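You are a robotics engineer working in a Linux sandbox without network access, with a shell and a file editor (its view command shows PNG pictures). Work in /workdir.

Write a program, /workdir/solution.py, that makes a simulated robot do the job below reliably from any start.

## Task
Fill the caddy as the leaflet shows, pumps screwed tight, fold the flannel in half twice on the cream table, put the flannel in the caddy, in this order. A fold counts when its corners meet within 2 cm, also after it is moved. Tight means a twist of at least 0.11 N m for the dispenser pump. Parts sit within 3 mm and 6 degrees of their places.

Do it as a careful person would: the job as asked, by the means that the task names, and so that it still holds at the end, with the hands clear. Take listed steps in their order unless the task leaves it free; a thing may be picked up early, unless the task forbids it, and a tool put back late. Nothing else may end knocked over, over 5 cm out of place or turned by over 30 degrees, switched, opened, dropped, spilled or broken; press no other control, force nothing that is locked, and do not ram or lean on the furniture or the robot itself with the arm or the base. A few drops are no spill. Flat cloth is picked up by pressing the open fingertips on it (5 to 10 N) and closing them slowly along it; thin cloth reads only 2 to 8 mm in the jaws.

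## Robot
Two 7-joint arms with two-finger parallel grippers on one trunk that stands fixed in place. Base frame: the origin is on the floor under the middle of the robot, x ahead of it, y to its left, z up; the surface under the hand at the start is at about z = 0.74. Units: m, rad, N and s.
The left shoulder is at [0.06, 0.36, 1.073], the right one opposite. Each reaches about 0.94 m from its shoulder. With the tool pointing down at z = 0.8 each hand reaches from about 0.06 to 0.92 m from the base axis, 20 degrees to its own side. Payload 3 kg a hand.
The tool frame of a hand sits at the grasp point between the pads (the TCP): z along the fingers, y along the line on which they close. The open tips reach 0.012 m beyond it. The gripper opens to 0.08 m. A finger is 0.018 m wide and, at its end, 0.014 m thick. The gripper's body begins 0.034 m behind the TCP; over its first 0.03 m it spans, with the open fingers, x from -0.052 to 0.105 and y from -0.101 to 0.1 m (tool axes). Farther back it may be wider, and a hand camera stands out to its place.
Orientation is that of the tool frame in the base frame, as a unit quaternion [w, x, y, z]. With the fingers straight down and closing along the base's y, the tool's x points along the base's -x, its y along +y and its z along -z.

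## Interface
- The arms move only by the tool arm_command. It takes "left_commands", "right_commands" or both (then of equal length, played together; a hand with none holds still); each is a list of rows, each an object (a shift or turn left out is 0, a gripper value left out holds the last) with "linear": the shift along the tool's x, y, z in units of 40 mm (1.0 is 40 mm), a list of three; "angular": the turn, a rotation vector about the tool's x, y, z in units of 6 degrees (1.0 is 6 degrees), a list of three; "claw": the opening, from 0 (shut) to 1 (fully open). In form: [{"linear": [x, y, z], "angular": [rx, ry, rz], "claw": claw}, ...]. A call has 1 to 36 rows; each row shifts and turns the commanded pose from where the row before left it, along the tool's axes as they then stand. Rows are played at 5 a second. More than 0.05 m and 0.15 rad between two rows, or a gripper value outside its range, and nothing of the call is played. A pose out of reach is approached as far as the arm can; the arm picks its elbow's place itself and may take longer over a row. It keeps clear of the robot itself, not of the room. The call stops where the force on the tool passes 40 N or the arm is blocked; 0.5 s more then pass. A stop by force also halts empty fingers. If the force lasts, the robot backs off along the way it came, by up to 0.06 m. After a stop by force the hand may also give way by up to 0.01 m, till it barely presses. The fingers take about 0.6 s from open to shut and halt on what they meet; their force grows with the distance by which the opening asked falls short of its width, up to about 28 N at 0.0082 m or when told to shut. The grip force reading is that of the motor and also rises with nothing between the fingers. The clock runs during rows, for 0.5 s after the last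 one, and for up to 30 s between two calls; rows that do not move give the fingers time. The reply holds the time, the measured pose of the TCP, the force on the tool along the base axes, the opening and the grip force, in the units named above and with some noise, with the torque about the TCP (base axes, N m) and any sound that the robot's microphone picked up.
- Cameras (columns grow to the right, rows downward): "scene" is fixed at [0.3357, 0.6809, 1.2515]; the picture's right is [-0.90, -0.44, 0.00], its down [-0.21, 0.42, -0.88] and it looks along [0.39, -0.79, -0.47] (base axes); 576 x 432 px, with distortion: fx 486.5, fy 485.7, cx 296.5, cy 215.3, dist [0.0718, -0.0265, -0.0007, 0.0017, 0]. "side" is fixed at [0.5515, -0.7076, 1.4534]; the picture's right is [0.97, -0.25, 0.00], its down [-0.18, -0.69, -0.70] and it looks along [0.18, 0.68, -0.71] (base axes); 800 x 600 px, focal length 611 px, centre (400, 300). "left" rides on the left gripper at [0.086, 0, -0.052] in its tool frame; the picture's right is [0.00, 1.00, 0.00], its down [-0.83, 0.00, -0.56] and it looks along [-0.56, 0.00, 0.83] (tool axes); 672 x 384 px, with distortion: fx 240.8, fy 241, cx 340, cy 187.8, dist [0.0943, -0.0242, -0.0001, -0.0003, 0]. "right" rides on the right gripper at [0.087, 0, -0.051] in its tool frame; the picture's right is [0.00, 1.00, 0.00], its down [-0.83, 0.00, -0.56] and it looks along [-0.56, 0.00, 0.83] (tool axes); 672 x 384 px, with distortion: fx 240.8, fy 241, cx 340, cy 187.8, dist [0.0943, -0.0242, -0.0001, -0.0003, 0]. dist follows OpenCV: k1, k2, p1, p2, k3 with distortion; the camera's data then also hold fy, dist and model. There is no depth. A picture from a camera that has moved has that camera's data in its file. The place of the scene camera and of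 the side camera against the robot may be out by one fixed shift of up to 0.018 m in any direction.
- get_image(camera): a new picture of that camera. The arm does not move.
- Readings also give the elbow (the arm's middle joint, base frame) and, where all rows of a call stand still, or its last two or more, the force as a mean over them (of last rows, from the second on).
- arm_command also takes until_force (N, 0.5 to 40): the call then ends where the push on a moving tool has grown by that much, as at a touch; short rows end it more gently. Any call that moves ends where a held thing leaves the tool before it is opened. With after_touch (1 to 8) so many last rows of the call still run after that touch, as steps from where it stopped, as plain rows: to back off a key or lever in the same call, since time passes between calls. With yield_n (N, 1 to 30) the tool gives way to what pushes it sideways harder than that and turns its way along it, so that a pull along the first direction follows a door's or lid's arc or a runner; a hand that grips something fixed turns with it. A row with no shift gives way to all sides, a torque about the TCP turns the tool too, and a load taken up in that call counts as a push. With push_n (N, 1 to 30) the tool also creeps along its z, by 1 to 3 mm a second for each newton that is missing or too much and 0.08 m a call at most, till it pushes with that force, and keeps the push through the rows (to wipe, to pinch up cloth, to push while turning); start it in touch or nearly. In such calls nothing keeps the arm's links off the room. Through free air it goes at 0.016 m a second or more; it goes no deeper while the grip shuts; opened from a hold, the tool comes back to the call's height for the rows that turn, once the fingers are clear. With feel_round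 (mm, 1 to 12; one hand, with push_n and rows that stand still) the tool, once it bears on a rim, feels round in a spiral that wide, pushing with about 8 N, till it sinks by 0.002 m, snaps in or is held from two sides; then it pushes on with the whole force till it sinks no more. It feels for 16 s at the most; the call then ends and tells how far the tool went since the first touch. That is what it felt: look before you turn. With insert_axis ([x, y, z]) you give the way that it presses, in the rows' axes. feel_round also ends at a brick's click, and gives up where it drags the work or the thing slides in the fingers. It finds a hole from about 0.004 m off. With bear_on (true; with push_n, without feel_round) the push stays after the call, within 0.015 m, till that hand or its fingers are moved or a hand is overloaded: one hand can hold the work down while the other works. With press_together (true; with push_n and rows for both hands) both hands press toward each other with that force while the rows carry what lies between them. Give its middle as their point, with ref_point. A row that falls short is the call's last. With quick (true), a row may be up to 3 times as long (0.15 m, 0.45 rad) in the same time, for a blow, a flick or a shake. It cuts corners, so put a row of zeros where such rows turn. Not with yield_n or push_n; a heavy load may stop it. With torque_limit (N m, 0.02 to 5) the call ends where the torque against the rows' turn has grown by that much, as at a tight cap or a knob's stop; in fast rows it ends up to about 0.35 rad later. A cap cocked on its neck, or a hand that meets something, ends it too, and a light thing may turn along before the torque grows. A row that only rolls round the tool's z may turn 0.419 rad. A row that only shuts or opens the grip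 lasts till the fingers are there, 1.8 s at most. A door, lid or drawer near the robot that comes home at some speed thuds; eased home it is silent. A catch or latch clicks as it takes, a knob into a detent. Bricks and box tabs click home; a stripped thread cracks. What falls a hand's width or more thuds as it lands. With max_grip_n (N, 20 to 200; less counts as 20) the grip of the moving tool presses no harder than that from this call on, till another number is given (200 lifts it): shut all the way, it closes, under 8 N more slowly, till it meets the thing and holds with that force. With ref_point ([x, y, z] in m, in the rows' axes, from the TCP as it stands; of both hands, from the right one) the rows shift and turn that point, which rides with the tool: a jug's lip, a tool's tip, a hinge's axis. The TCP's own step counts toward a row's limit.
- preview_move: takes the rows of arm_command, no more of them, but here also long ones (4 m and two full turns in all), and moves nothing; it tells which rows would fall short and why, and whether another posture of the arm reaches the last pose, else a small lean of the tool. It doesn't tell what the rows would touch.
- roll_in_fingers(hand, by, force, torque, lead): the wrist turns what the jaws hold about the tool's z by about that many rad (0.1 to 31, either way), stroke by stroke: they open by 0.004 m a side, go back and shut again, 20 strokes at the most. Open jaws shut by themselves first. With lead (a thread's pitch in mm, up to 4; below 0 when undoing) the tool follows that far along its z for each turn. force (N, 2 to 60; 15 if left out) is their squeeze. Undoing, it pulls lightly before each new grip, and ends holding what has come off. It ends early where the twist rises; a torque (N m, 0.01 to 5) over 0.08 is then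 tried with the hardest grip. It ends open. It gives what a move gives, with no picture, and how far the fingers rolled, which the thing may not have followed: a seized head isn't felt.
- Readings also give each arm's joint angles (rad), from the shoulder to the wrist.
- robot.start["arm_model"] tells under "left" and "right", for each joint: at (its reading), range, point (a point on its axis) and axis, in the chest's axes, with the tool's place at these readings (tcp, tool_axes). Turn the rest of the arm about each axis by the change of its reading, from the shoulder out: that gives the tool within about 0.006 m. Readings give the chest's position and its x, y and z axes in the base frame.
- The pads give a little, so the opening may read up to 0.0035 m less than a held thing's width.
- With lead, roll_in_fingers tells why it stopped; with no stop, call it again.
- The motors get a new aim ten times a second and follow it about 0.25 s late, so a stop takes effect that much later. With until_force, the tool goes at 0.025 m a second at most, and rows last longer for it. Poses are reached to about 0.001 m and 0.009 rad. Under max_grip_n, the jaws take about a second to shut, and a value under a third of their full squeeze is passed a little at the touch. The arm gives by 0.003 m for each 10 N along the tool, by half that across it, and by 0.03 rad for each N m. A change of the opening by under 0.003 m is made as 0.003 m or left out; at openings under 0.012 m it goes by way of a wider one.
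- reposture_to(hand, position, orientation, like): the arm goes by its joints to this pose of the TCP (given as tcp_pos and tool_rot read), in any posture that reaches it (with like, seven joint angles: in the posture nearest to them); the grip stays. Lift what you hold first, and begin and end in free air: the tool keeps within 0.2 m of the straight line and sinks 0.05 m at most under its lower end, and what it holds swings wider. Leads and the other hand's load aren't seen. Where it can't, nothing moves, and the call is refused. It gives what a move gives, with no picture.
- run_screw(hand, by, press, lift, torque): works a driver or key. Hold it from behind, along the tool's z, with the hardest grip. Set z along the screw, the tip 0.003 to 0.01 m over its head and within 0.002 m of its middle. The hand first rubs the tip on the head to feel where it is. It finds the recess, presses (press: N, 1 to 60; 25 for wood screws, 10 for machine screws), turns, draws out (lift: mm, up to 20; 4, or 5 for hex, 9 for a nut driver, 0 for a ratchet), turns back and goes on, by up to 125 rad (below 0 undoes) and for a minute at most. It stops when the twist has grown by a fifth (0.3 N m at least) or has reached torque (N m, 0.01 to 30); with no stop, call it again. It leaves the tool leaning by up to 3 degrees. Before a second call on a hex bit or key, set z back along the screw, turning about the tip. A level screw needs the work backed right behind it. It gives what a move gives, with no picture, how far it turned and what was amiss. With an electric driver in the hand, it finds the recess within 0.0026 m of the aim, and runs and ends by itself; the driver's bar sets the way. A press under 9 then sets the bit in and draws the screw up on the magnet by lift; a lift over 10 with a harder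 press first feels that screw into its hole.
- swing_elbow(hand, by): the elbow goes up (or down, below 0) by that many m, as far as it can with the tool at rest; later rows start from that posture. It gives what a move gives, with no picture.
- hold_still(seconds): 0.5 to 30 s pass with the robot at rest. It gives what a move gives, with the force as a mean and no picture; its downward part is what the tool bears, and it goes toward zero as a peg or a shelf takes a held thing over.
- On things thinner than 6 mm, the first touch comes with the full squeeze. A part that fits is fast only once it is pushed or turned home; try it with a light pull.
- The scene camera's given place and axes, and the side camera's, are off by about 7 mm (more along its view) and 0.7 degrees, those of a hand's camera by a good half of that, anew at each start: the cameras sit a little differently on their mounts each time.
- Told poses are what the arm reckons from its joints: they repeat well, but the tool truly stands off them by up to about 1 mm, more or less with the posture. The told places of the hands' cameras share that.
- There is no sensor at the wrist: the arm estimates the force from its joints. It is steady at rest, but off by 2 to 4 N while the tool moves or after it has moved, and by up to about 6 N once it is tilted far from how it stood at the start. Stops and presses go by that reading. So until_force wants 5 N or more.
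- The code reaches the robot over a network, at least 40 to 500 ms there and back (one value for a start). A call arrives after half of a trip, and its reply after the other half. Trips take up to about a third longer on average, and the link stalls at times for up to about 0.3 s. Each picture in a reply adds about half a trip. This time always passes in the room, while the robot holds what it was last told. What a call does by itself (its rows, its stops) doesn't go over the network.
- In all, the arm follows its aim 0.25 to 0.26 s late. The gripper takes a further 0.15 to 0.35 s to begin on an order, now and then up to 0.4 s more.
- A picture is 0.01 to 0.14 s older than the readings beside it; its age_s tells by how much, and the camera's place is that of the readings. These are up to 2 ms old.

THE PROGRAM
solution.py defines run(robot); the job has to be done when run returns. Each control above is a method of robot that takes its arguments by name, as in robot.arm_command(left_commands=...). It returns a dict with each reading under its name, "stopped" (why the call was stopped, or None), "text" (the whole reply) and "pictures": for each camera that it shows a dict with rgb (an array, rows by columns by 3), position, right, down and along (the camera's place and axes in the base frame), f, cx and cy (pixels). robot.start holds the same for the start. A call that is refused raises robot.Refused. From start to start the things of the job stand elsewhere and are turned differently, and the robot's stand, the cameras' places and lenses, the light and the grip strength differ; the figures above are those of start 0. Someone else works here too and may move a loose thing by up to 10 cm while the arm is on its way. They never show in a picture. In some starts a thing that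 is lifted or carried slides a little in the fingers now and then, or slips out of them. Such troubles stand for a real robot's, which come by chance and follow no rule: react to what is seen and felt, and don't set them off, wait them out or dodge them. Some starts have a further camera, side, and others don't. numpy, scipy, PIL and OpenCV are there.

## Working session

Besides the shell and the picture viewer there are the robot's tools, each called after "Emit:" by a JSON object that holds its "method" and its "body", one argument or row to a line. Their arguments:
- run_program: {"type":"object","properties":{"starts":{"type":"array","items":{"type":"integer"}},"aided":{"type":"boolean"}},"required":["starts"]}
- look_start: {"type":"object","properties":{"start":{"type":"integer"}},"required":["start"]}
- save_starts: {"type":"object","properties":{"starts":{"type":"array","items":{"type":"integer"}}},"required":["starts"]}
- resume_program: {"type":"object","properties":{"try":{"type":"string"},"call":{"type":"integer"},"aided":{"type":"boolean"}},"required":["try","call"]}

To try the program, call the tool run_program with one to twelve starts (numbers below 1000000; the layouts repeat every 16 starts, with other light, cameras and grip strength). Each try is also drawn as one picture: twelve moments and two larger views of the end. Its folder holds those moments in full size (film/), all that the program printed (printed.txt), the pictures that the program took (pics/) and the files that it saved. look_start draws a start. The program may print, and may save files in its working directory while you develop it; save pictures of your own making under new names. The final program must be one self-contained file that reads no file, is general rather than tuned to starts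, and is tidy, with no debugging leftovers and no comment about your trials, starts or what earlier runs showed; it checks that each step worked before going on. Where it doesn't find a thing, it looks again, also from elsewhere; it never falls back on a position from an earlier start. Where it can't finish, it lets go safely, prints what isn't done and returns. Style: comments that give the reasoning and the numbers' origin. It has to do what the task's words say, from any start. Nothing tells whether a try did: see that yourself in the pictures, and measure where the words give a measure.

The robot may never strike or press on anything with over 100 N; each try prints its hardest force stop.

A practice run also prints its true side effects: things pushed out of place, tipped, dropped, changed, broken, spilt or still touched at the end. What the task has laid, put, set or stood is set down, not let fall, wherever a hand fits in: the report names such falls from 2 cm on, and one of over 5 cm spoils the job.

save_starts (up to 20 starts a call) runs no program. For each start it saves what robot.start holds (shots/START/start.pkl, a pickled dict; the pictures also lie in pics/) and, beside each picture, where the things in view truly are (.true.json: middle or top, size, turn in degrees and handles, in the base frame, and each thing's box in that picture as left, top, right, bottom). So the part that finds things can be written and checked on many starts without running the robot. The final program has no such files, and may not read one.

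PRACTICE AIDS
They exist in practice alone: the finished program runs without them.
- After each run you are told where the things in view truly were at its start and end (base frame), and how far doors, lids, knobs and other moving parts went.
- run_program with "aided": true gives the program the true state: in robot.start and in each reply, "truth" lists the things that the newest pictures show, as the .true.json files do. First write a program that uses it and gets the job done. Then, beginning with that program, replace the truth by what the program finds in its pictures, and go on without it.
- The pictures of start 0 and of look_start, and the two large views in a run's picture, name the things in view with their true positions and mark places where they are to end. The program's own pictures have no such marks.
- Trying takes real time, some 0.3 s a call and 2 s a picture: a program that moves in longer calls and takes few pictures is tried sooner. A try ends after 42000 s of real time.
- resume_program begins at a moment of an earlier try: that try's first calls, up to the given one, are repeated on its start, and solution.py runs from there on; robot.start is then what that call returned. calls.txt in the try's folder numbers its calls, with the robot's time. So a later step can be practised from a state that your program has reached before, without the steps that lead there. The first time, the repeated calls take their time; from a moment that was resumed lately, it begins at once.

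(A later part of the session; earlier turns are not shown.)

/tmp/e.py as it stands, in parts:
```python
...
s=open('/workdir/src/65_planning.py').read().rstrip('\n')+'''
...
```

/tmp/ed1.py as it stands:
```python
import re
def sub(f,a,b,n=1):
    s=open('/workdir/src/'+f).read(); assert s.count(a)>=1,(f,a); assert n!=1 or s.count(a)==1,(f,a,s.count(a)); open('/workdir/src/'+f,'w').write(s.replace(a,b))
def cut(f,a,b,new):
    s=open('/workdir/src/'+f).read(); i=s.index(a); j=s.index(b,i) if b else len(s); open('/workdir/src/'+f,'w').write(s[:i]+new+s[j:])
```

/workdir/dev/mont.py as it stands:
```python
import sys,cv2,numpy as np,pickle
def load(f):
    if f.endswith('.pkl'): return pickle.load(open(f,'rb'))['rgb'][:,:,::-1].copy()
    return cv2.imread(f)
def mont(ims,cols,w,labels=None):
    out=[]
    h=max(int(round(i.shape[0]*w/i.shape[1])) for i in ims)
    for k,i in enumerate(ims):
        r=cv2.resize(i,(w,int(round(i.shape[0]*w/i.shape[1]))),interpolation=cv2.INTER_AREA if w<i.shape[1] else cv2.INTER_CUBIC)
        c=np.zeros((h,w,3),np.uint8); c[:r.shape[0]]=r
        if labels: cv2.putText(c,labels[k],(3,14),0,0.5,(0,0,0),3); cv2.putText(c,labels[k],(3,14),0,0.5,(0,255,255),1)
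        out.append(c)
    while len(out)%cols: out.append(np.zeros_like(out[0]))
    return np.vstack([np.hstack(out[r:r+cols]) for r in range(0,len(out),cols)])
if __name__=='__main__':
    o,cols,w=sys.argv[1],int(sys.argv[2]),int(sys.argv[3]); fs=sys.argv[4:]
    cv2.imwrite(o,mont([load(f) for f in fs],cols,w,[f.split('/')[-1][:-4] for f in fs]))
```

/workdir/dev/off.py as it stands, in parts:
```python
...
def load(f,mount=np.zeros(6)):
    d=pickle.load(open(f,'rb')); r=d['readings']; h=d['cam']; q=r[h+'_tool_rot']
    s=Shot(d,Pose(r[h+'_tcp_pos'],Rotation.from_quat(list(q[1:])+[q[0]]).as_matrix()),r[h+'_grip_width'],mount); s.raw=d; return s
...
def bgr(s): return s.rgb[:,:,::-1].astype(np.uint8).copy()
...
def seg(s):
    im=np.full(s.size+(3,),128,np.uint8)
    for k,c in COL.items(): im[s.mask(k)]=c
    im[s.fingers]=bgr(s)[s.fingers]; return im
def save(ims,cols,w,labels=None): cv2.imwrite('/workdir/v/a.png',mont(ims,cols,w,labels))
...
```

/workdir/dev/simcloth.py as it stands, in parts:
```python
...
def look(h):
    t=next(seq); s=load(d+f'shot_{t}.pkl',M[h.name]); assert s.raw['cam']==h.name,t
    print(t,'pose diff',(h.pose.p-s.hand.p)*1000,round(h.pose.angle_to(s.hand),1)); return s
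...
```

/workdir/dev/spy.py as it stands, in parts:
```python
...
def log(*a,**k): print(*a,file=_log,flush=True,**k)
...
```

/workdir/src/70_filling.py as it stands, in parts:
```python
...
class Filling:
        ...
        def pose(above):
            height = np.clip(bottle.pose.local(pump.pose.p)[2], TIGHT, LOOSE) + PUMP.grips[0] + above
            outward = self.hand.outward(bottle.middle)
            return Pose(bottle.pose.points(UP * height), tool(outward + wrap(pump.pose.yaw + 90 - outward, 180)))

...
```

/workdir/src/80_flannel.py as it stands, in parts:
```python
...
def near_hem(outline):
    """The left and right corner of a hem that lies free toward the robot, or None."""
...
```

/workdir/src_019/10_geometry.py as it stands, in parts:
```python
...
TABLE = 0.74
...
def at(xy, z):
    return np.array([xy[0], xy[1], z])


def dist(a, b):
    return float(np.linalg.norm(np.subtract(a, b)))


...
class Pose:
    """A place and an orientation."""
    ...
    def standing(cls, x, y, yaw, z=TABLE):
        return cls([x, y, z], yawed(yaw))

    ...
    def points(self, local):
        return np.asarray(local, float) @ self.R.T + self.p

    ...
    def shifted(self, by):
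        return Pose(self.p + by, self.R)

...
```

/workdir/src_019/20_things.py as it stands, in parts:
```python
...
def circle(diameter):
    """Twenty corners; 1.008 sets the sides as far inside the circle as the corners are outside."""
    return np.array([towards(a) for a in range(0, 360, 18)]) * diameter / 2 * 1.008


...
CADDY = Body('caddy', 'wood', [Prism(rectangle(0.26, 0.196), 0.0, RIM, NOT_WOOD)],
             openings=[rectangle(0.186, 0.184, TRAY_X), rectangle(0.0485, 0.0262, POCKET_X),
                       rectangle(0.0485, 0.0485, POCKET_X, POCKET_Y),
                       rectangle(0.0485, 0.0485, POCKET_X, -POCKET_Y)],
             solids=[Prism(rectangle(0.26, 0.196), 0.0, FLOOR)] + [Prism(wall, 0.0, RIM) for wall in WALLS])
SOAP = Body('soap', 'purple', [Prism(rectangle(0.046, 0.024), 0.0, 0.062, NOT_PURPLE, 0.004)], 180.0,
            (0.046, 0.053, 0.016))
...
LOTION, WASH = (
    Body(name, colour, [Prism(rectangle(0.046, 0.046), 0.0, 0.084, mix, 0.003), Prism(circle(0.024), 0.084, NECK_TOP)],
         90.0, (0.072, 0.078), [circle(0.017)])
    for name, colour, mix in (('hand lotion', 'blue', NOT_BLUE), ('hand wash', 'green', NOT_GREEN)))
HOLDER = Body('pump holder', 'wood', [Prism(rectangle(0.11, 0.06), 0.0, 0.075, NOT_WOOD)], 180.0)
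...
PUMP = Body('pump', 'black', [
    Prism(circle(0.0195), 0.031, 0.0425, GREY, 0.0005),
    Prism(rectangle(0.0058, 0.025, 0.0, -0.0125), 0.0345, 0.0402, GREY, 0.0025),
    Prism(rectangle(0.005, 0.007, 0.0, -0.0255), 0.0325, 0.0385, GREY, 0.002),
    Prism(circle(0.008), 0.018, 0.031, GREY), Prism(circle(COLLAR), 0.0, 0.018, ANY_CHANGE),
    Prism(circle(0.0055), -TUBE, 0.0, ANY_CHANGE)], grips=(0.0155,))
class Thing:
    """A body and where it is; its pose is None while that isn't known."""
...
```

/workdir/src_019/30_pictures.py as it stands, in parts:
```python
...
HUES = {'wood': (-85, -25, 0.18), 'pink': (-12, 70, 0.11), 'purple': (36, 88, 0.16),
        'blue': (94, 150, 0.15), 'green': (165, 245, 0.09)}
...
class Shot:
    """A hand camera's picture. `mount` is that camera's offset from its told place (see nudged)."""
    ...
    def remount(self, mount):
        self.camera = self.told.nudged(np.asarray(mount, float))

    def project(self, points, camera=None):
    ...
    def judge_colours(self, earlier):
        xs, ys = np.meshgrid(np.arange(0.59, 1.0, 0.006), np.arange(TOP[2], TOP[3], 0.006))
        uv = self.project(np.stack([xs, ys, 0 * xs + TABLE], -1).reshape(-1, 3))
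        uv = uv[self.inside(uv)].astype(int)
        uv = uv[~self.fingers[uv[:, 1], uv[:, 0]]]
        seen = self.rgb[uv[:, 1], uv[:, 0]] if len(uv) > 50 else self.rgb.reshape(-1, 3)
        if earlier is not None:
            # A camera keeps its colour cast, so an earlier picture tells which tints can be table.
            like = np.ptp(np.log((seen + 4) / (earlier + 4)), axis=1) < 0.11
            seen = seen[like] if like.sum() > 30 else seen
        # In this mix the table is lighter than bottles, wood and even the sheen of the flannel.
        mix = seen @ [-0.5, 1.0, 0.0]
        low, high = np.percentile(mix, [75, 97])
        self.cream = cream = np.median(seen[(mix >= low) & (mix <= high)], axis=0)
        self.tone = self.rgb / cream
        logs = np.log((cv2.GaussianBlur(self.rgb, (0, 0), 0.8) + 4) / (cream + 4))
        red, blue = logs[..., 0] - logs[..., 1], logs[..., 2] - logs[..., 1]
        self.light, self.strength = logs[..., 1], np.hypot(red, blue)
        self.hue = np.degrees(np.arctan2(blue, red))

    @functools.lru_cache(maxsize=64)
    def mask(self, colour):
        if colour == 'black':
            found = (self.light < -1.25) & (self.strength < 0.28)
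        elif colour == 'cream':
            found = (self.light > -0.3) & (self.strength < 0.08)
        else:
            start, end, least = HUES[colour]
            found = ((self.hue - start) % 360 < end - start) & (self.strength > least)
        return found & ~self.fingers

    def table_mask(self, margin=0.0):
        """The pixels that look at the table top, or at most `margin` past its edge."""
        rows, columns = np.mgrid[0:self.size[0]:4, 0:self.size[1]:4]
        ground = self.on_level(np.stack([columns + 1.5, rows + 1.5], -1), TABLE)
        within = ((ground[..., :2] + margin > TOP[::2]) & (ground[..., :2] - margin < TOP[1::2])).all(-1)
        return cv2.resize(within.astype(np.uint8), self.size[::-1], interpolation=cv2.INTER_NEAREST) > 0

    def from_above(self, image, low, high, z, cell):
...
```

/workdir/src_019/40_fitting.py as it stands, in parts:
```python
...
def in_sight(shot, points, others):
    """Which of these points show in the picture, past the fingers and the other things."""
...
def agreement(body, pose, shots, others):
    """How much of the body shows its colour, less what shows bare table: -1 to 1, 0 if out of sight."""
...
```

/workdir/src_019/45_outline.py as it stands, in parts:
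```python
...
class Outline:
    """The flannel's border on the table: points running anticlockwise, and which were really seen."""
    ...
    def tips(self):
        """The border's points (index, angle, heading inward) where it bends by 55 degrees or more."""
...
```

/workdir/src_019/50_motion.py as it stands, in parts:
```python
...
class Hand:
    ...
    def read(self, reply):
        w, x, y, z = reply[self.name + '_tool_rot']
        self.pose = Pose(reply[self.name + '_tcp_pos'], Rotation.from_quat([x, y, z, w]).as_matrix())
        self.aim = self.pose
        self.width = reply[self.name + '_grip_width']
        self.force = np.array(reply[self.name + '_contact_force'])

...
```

Emit:
{"method": "save_starts", "body": {
  "starts": [5020,5021,5022,5023,5024,5025,5026,5027,5028,5029,5030,5031,5032,5033,5034,5035,5036,5037,5038,5039]
}}

```text
shots/5020: start.pkl, pics/000_scene.true.json, pics/000_right.true.json, pics/000_left.true.json, pics/000_side.true.json
shots/5021: start.pkl, pics/000_scene.true.json, pics/000_right.true.json, pics/000_left.true.json, pics/000_side.true.json
shots/5022: start.pkl, pics/000_scene.true.json, pics/000_right.true.json, pics/000_left.true.json, pics/000_side.true.json
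shots/5023: start.pkl, pics/000_scene.true.json, pics/000_right.true.json, pics/000_left.true.json, pics/000_side.true.json
shots/5024: start.pkl, pics/000_scene.true.json, pics/000_right.true.json, pics/000_left.true.json, pics/000_side.true.json
shots/5025: start.pkl, pics/000_scene.true.json, pics/000_right.true.json, pics/000_left.true.json, pics/000_side.true.json
shots/5026: start.pkl, pics/000_scene.true.json, pics/000_right.true.json, pics/000_left.true.json, pics/000_side.true.json
shots/5027: start.pkl, pics/000_scene.true.json, pics/000_right.true.json, pics/000_left.true.json, pics/000_side.true.json
shots/5028: start.pkl, pics/000_scene.true.json, pics/000_right.true.json, pics/000_left.true.json, pics/000_side.true.json
shots/5029: start.pkl, pics/000_scene.true.json, pics/000_right.true.json, pics/000_left.true.json, pics/000_side.true.json
shots/5030: start.pkl, pics/000_scene.true.json, pics/000_right.true.json, pics/000_left.true.json, pics/000_side.true.json
shots/5031: start.pkl, pics/000_scene.true.json, pics/000_right.true.json, pics/000_left.true.json, pics/000_side.true.json
shots/5032: start.pkl, pics/000_scene.true.json, pics/000_right.true.json, pics/000_left.true.json, pics/000_side.true.json
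shots/5033: start.pkl, pics/000_scene.true.json, pics/000_right.true.json, pics/000_left.true.json, pics/000_side.true.json
shots/5034: start.pkl, pics/000_scene.true.json, pics/000_right.true.json, pics/000_left.true.json, pics/000_side.true.json
shots/5035: start.pkl, pics/000_scene.true.json, pics/000_right.true.json, pics/000_left.true.json, pics/000_side.true.json
shots/5036: start.pkl, pics/000_scene.true.json, pics/000_right.true.json, pics/000_left.true.json, pics/000_side.true.json
shots/5037: start.pkl, pics/000_scene.true.json, pics/000_right.true.json, pics/000_left.true.json, pics/000_side.true.json
shots/5038: start.pkl, pics/000_scene.true.json, pics/000_right.true.json, pics/000_left.true.json, pics/000_side.true.json
shots/5039: start.pkl, pics/000_scene.true.json, pics/000_right.true.json, pics/000_left.true.json, pics/000_side.true.json
```

```bash
cd /workdir; cat > /tmp/c2.py <<'EOF'
from off import *
def start_shot(k,h,earlier=None):
    st=pickle.load(open(f'shots/{k}/start.pkl','rb')); q=st[h+'_tool_rot']
    return Shot(st['pictures'][h],Pose(st[h+'_tcp_pos'],Rotation.from_quat(list(q[1:])+[q[0]]).as_matrix()),0.08,np.zeros(6),earlier)
if __name__=='__main__':
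    R=[(s.cream.sum(),k,h,s.cream.astype(int).tolist()) for k in range(5000,5040) for h in('left','right') for s in [start_shot(k,h)]]
    R.sort(); print([r[1:] for r in R[:4]]); print([r[1:] for r in R[-12:]])
    ims=[]
    for _,k,h,c in R[-5:]+R[:1]: s=start_shot(k,h); ims+=[bgr(s),seg(s)]
    save(ims,4,420)
EOF
./py /tmp/c2.py
```

```text
[(5003, 'right', [162, 164, 155]), (5020, 'left', [179, 164, 144]), (5035, 'right', [168, 165, 156]), (5030, 'right', [176, 166, 148])]
[(5027, 'left', [237, 227, 202]), (5003, 'left', [236, 222, 211]), (5024, 'left', [240, 226, 209]), (5036, 'left', [237, 229, 211]), (5032, 'right', [237, 229, 220]), (5005, 'left', [250, 231, 211]), (5032, 'left', [239, 232, 222]), (5015, 'left', [248, 234, 215]), (5009, 'left', [250, 239, 218]), (5026, 'left', [249, 241, 227]), (5022, 'left', [246, 243, 233]), (5035, 'left', [255, 252, 238])]
```

View /workdir/v/a.png

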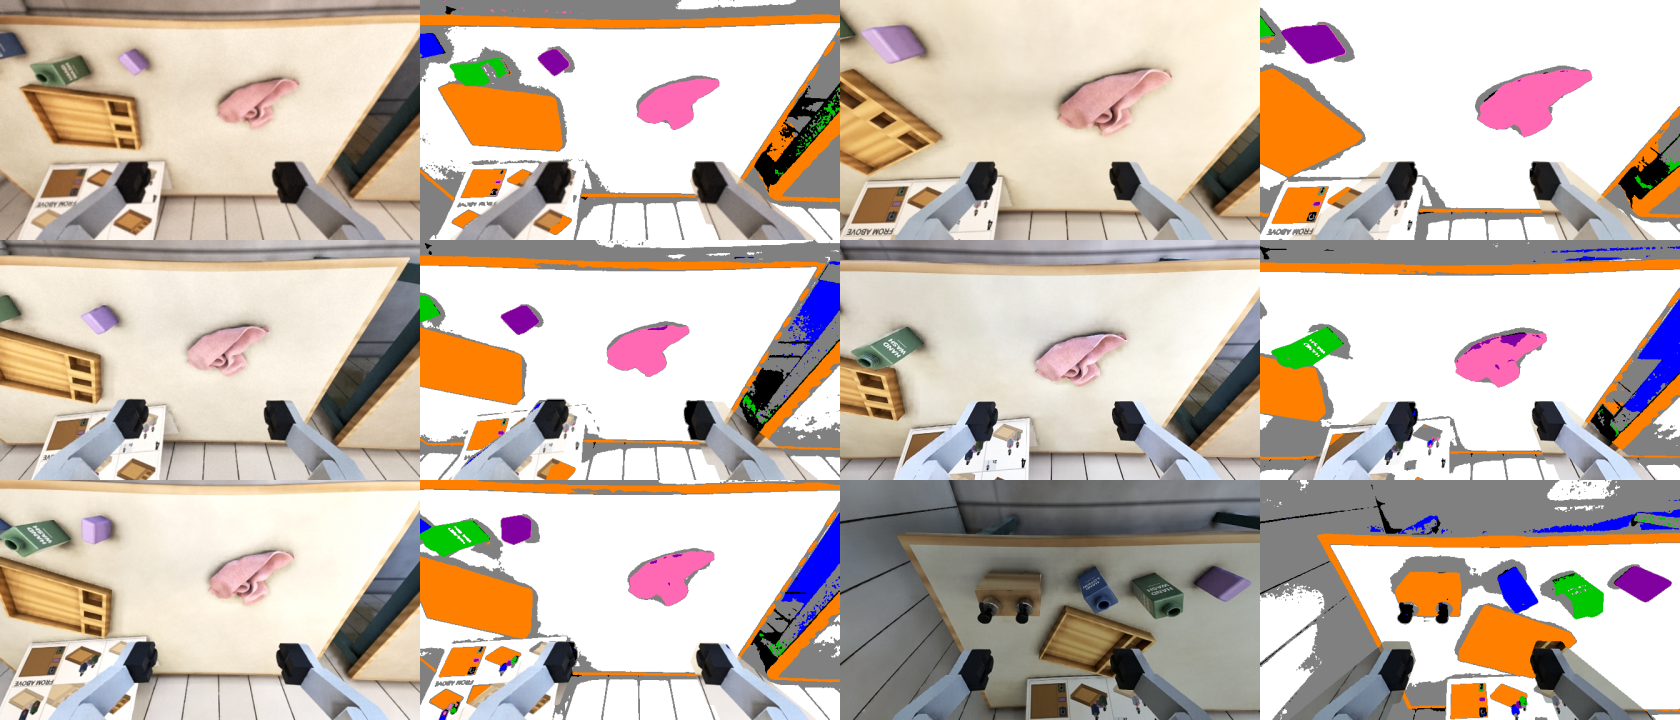

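```bash
cd /workdir; cat > /tmp/e.py <<'EOF'
exec(open('/tmp/ed1.py').read())
P='30_pictures.py'
cut(P,"        self.cream = cream = np.median","        red, blue = logs",'''        cream = np.median(seen[(mix >= low) & (mix <= high)], axis=0)
        # Where the table is burnt out, only its dimmer parts show its true tint.
        dimmer = seen[(mix > 0.7 * high) & (seen.max(1) < 250)]
        self.cream = cream = np.median(dimmer, axis=0) if cream.max() >= 250 and len(dimmer) > 15 else cream
        self.tone = self.rgb / cream
        # Blue is the last to burn out; a lighter pixel is judged against the table as it looks when that light.
        smooth = cv2.GaussianBlur(self.rgb, (0, 0), 0.8)
        logs = np.log((smooth + 4) / (np.minimum(cream * np.maximum(smooth[..., 2:] / cream[2], 1.0), 255.0) + 4))
''')
sub(P,'''    @functools.lru_cache(maxsize=64)
    def mask(self, colour):
        if colour == 'black':
            found = (self.light < -1.25) & (self.strength < 0.28)
        elif colour == 'cream':
            found = (self.light > -0.3) & (self.strength < 0.08)
        else:
            start, end, least = HUES[colour]
            found = ((self.hue - start) % 360 < end - start) & (self.strength > least)
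        return found & ~self.fingers
''','''    def mask(self, colour):
        return self.masks[colour] & ~self.fingers
''')
sub(P,'''        self.light, self.strength = logs[..., 1], np.hypot(red, blue)
        self.hue = np.degrees(np.arctan2(blue, red))
''','''        light, strength, hue = logs[..., 1], np.hypot(red, blue), np.degrees(np.arctan2(blue, red))
        self.masks = {colour: ((hue - start) % 360 < end - start) & (strength > least)
                      for colour, (start, end, least) in HUES.items()}
        self.masks.update(black=(light < -1.25) & (strength < 0.28), cream=(light > -0.3) & (strength < 0.08))
''')
EOF
python3 /tmp/e.py
cat > /tmp/c3.py <<'EOF'
from off import *
import off
OLD={}; [exec(compile(open(f).read(),f,'exec'),OLD) for f in sorted(glob.glob('/workdir/src_019/[0-9]*.py'))]
B={'caddy':CADDY,'soap bar':SOAP,'hand wash bottle':WASH,'hand lotion bottle':LOTION,'pump holder':HOLDER,'dispenser pump':PUMP}
def truth(r):
    t=r['readings'].get('truth'); t=t['things'] if isinstance(t,dict) else t; out=[]
    for x in t:
        if x['name'] in B and 'centre' in x and x.get('tilt',0)<5:
            b=B[x['name']]; p=Pose.standing(0,0,x['yaw'],0); out.append(Thing(b,p.shifted(x['centre']-p.points([0,-0.007,-0.0095] if b is PUMP else [0,0,b.corners[:,2].max()/2]))))
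    return out
def shots(d,S=None,step=1):
    m=pickle.load(open(d+'/mounts.pkl','rb')); cr={}
    for i,f in enumerate(sorted(glob.glob(d+'/shot_[0-9]*.pkl'))):
        if i>4 and i%step: continue
        r=pickle.load(open(f,'rb')); h=r['cam']; q=r['readings'][h+'_tool_rot']
        s=(S or Shot)(r,Pose(r['readings'][h+'_tcp_pos'],Rotation.from_quat(list(q[1:])+[q[0]]).as_matrix()),r['readings'][h+'_grip_width'],m[h],cr.get(h)); cr.setdefault(h,s.cream); s.raw=r; s.f=f; yield s
if __name__=='__main__':
  for d in eval(sys.argv[1]):
    d=glob.glob(f'runs/0[12]?_start{d}')[-1]; A={}
    for o,n in zip(shots(d,OLD['Shot'],2),shots(d,None,2)):
        T=truth(n.raw)
        for t in T:
            others=[x for x in T if x is not t]
            if in_sight(n,t.pose.points(t.body.core),others).sum()>=t.body.telling and dist(n.camera.p,t.middle)<0.4:
                A.setdefault(t.body.name[-4:],[]).append([agreement(t.body,t.pose,[s],others) for s in(o,n)])
    OLD['Shot'].mask.cache_clear()
    print(d[14:],*['%s %.2f/%.2f>%.2f/%.2f'%(k,*np.percentile(np.array(v)[:,0],[0,25]),*np.percentile(np.array(v)[:,1],[0,25])) for k,v in sorted(A.items())],flush=True)
EOF
PYTHONPATH=/tmp ./py /tmp/c3.py '[117,115,122,100,109,112]' > /tmp/a.txt & PYTHONPATH=/tmp ./py /tmp/c3.py '[113,123,120,114,118,104]'; wait; cat /tmp/a.txt
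```

```text
Traceback (most recent call last):
Traceback (most recent call last):
  File "/tmp/c3.py", line 1, in <module>
    from off import *
  File "/tmp/c3.py", line 1, in <module>
    from off import *
  File "/workdir/dev/off.py", line 2, in <module>
    for f in sorted(glob.glob('/workdir/src/[0-9]*.py')): exec(compile(open(f).read(),f,'exec'))
                                                          ~~~~^^^^^^^^^^^^^^^^^^^^^^^^^^^^^^^^^^
  File "/workdir/dev/off.py", line 2, in <module>
    for f in sorted(glob.glob('/workdir/src/[0-9]*.py')): exec(compile(open(f).read(),f,'exec'))
                                                          ~~~~^^^^^^^^^^^^^^^^^^^^^^^^^^^^^^^^^^
  File "/workdir/src/00_head.py", line 9, in <module>
    import cv2
  File "/workdir/src/00_head.py", line 9, in <module>
    import cv2
ModuleNotFoundError: No module named 'cv2'
ModuleNotFoundError: No module named 'cv2'
```

```bash
cd /workdir; ./py /tmp/c3.py '[117,115,122,100,109,112]' > /tmp/a.txt & ./py /tmp/c3.py '[113,123,120,114,118,104]'; wait; cat /tmp/a.txt
```

```text
113 addy 0.99/1.00>0.99/1.00 lder 0.98/1.00>0.98/1.00 pump 0.31/0.70>0.31/0.70 soap 0.03/0.76>0.03/0.76 tion 0.18/0.37>0.18/0.37 wash 0.23/0.32>0.23/0.32
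123 addy 0.43/1.00>0.43/1.00 lder 0.78/0.95>0.78/0.95 pump 0.49/0.71>0.49/0.71 soap 0.82/0.97>0.82/0.97 tion 0.32/0.62>0.32/0.62 wash 0.05/0.36>0.05/0.36
120 addy 0.48/1.00>0.48/1.00 lder 0.96/0.98>0.96/0.98 pump 0.32/0.64>0.32/0.64 soap 0.60/0.91>0.60/0.91 tion 0.28/0.48>0.28/0.50 wash 0.13/0.28>0.13/0.28
114 addy 0.93/0.99>0.93/0.99 lder 0.92/1.00>0.92/1.00 pump 0.78/0.92>0.78/0.92 soap 0.61/0.95>0.61/0.95 tion 0.40/0.55>0.40/0.55 wash 0.00/0.36>0.00/0.36
118 addy 0.98/0.99>0.98/0.99 lder 1.00/1.00>1.00/1.00 pump 0.64/0.85>0.64/0.85 soap 0.57/0.89>0.57/0.89 tion 0.31/0.67>0.31/0.67 wash 0.14/0.41>0.14/0.41
104 addy 0.50/1.00>0.50/1.00 lder 1.00/1.00>1.00/1.00 pump 0.61/0.69>0.61/0.69 soap 0.73/0.97>0.73/0.97 tion 0.33/0.76>0.33/0.76 wash 0.11/0.43>0.11/0.43
117 addy 0.97/1.00>0.75/0.93 lder 0.92/1.00>0.41/0.86 pump 0.28/0.61>0.45/0.64 soap 0.51/0.80>0.67/0.99 tion 0.29/0.33>0.39/0.46 wash 0.15/0.28>0.23/0.64
115 addy 0.97/0.99>0.97/0.99 lder 0.91/0.95>0.91/0.95 pump 0.69/0.81>0.69/0.81 soap 0.82/0.93>0.82/0.93 tion 0.34/0.45>0.34/0.45 wash 0.13/0.34>0.13/0.34
122 addy 0.99/1.00>0.99/1.00 lder 0.73/0.77>0.73/0.77 pump 0.49/0.73>0.49/0.73 soap 0.72/0.83>0.72/0.89 tion 0.24/0.47>0.30/0.58 wash -0.34/0.34>-0.34/0.34
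100 addy 0.99/0.99>0.99/0.99 lder 1.00/1.00>1.00/1.00 pump 0.39/0.68>0.39/0.68 soap 1.00/1.00>1.00/1.00 tion 0.66/0.82>0.66/0.82 wash 0.62/0.76>0.62/0.76
109 addy 0.42/0.92>0.42/0.92 lder 0.80/0.95>0.80/0.95 pump 0.38/0.75>0.38/0.75 soap 0.91/0.95>0.91/0.95 tion 0.35/0.64>0.35/0.64 wash -0.41/0.28>-0.41/0.28
112 addy 0.97/0.99>0.97/0.99 lder 0.98/1.00>0.98/1.00 pump 0.13/0.63>0.13/0.63 soap 0.67/0.97>0.67/0.97 tion 0.12/0.44>0.22/0.44 wash 0.15/0.53>0.15/0.53
```

```bash
cd /workdir; sed -n '/make_room/,$p' runs/020_start118/log.txt | grep -E "shot|!|DONE" | cut -c1-70 | head -32 | tr '\n' ';'; cat > /tmp/v.py <<'EOF'
from off import *
d='runs/'+sys.argv[1]+'/'; m=pickle.load(open(d+'mounts.pkl','rb'))
ims=[]
for t in sys.argv[2:]:
    s=load(d+f'shot_{t}.pkl'); s.remount(m[s.raw['cam']]); im=bgr(s); o=Outline(s)
    for u,se in zip(s.project(np.c_[o.points,0*o.points[:,0]+TABLE]),o.seen): cv2.circle(im,tuple(u.astype(int)),0,(0,0,0) if se else (255,0,0),-1)
    for k,a,i in o.tips(): u=tuple(s.project(at(o.points[k],TABLE)).astype(int)); cv2.circle(im,u,4,(0,160,0),1); cv2.putText(im,'%d'%a,u,0,0.4,(0,90,0))
    h=near_hem(o); print(t,h)
    for p in h or (): cv2.circle(im,tuple(s.project(at(p,TABLE)).astype(int)),7,(0,0,255),1)
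    ims.append(im)
save(ims,2,672,sys.argv[2:])
EOF
./py /tmp/v.py 020_start118 038 039 040 045 046 048
```

```text
DONE make_room #124 t=427;#126 shot 036 left;#128 shot 037 left;DONE drag_out #133 t=446;#135 shot 038 left;#137 shot 039 left;#138 shot 040 right;  ! spread the flannel is not where it was #138 t=453;DONE put_down #138 t=453;#140 shot 041 left;#142 shot 042 left;#143 shot 043 right;  ! spread the flannel is not where it was #143 t=464;DONE put_down #143 t=464;#145 shot 044 left;#147 shot 045 left;DONE drag_out #152 t=486;#154 shot 046 left;#156 shot 047 left;  ! drag_out the flannel is not between the fingers #160 t=508;DONE put_down #160 t=508;#162 shot 048 left;#164 shot 049 left;#165 shot 050 right;  ! spread the flannel is not where it was #165 t=517;DONE put_down #165 t=517;#167 shot 051 left;#169 shot 052 left;#170 shot 053 right;  ! spread the flannel is not where it was #170 t=527;DONE put_down #170 t=527;#172 shot 054 left;038 (array([0.62, 0.26]), array([ 0.67, -0.  ]))
039 (array([0.62, 0.26]), array([0.72, 0.01]))
040 (array([0.62, 0.26]), array([0.64, 0.02]))
045 (array([0.62, 0.26]), array([ 0.66, -0.02]))
046 None
048 (array([0.76, 0.18]), array([ 0.64, -0.07]))
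```

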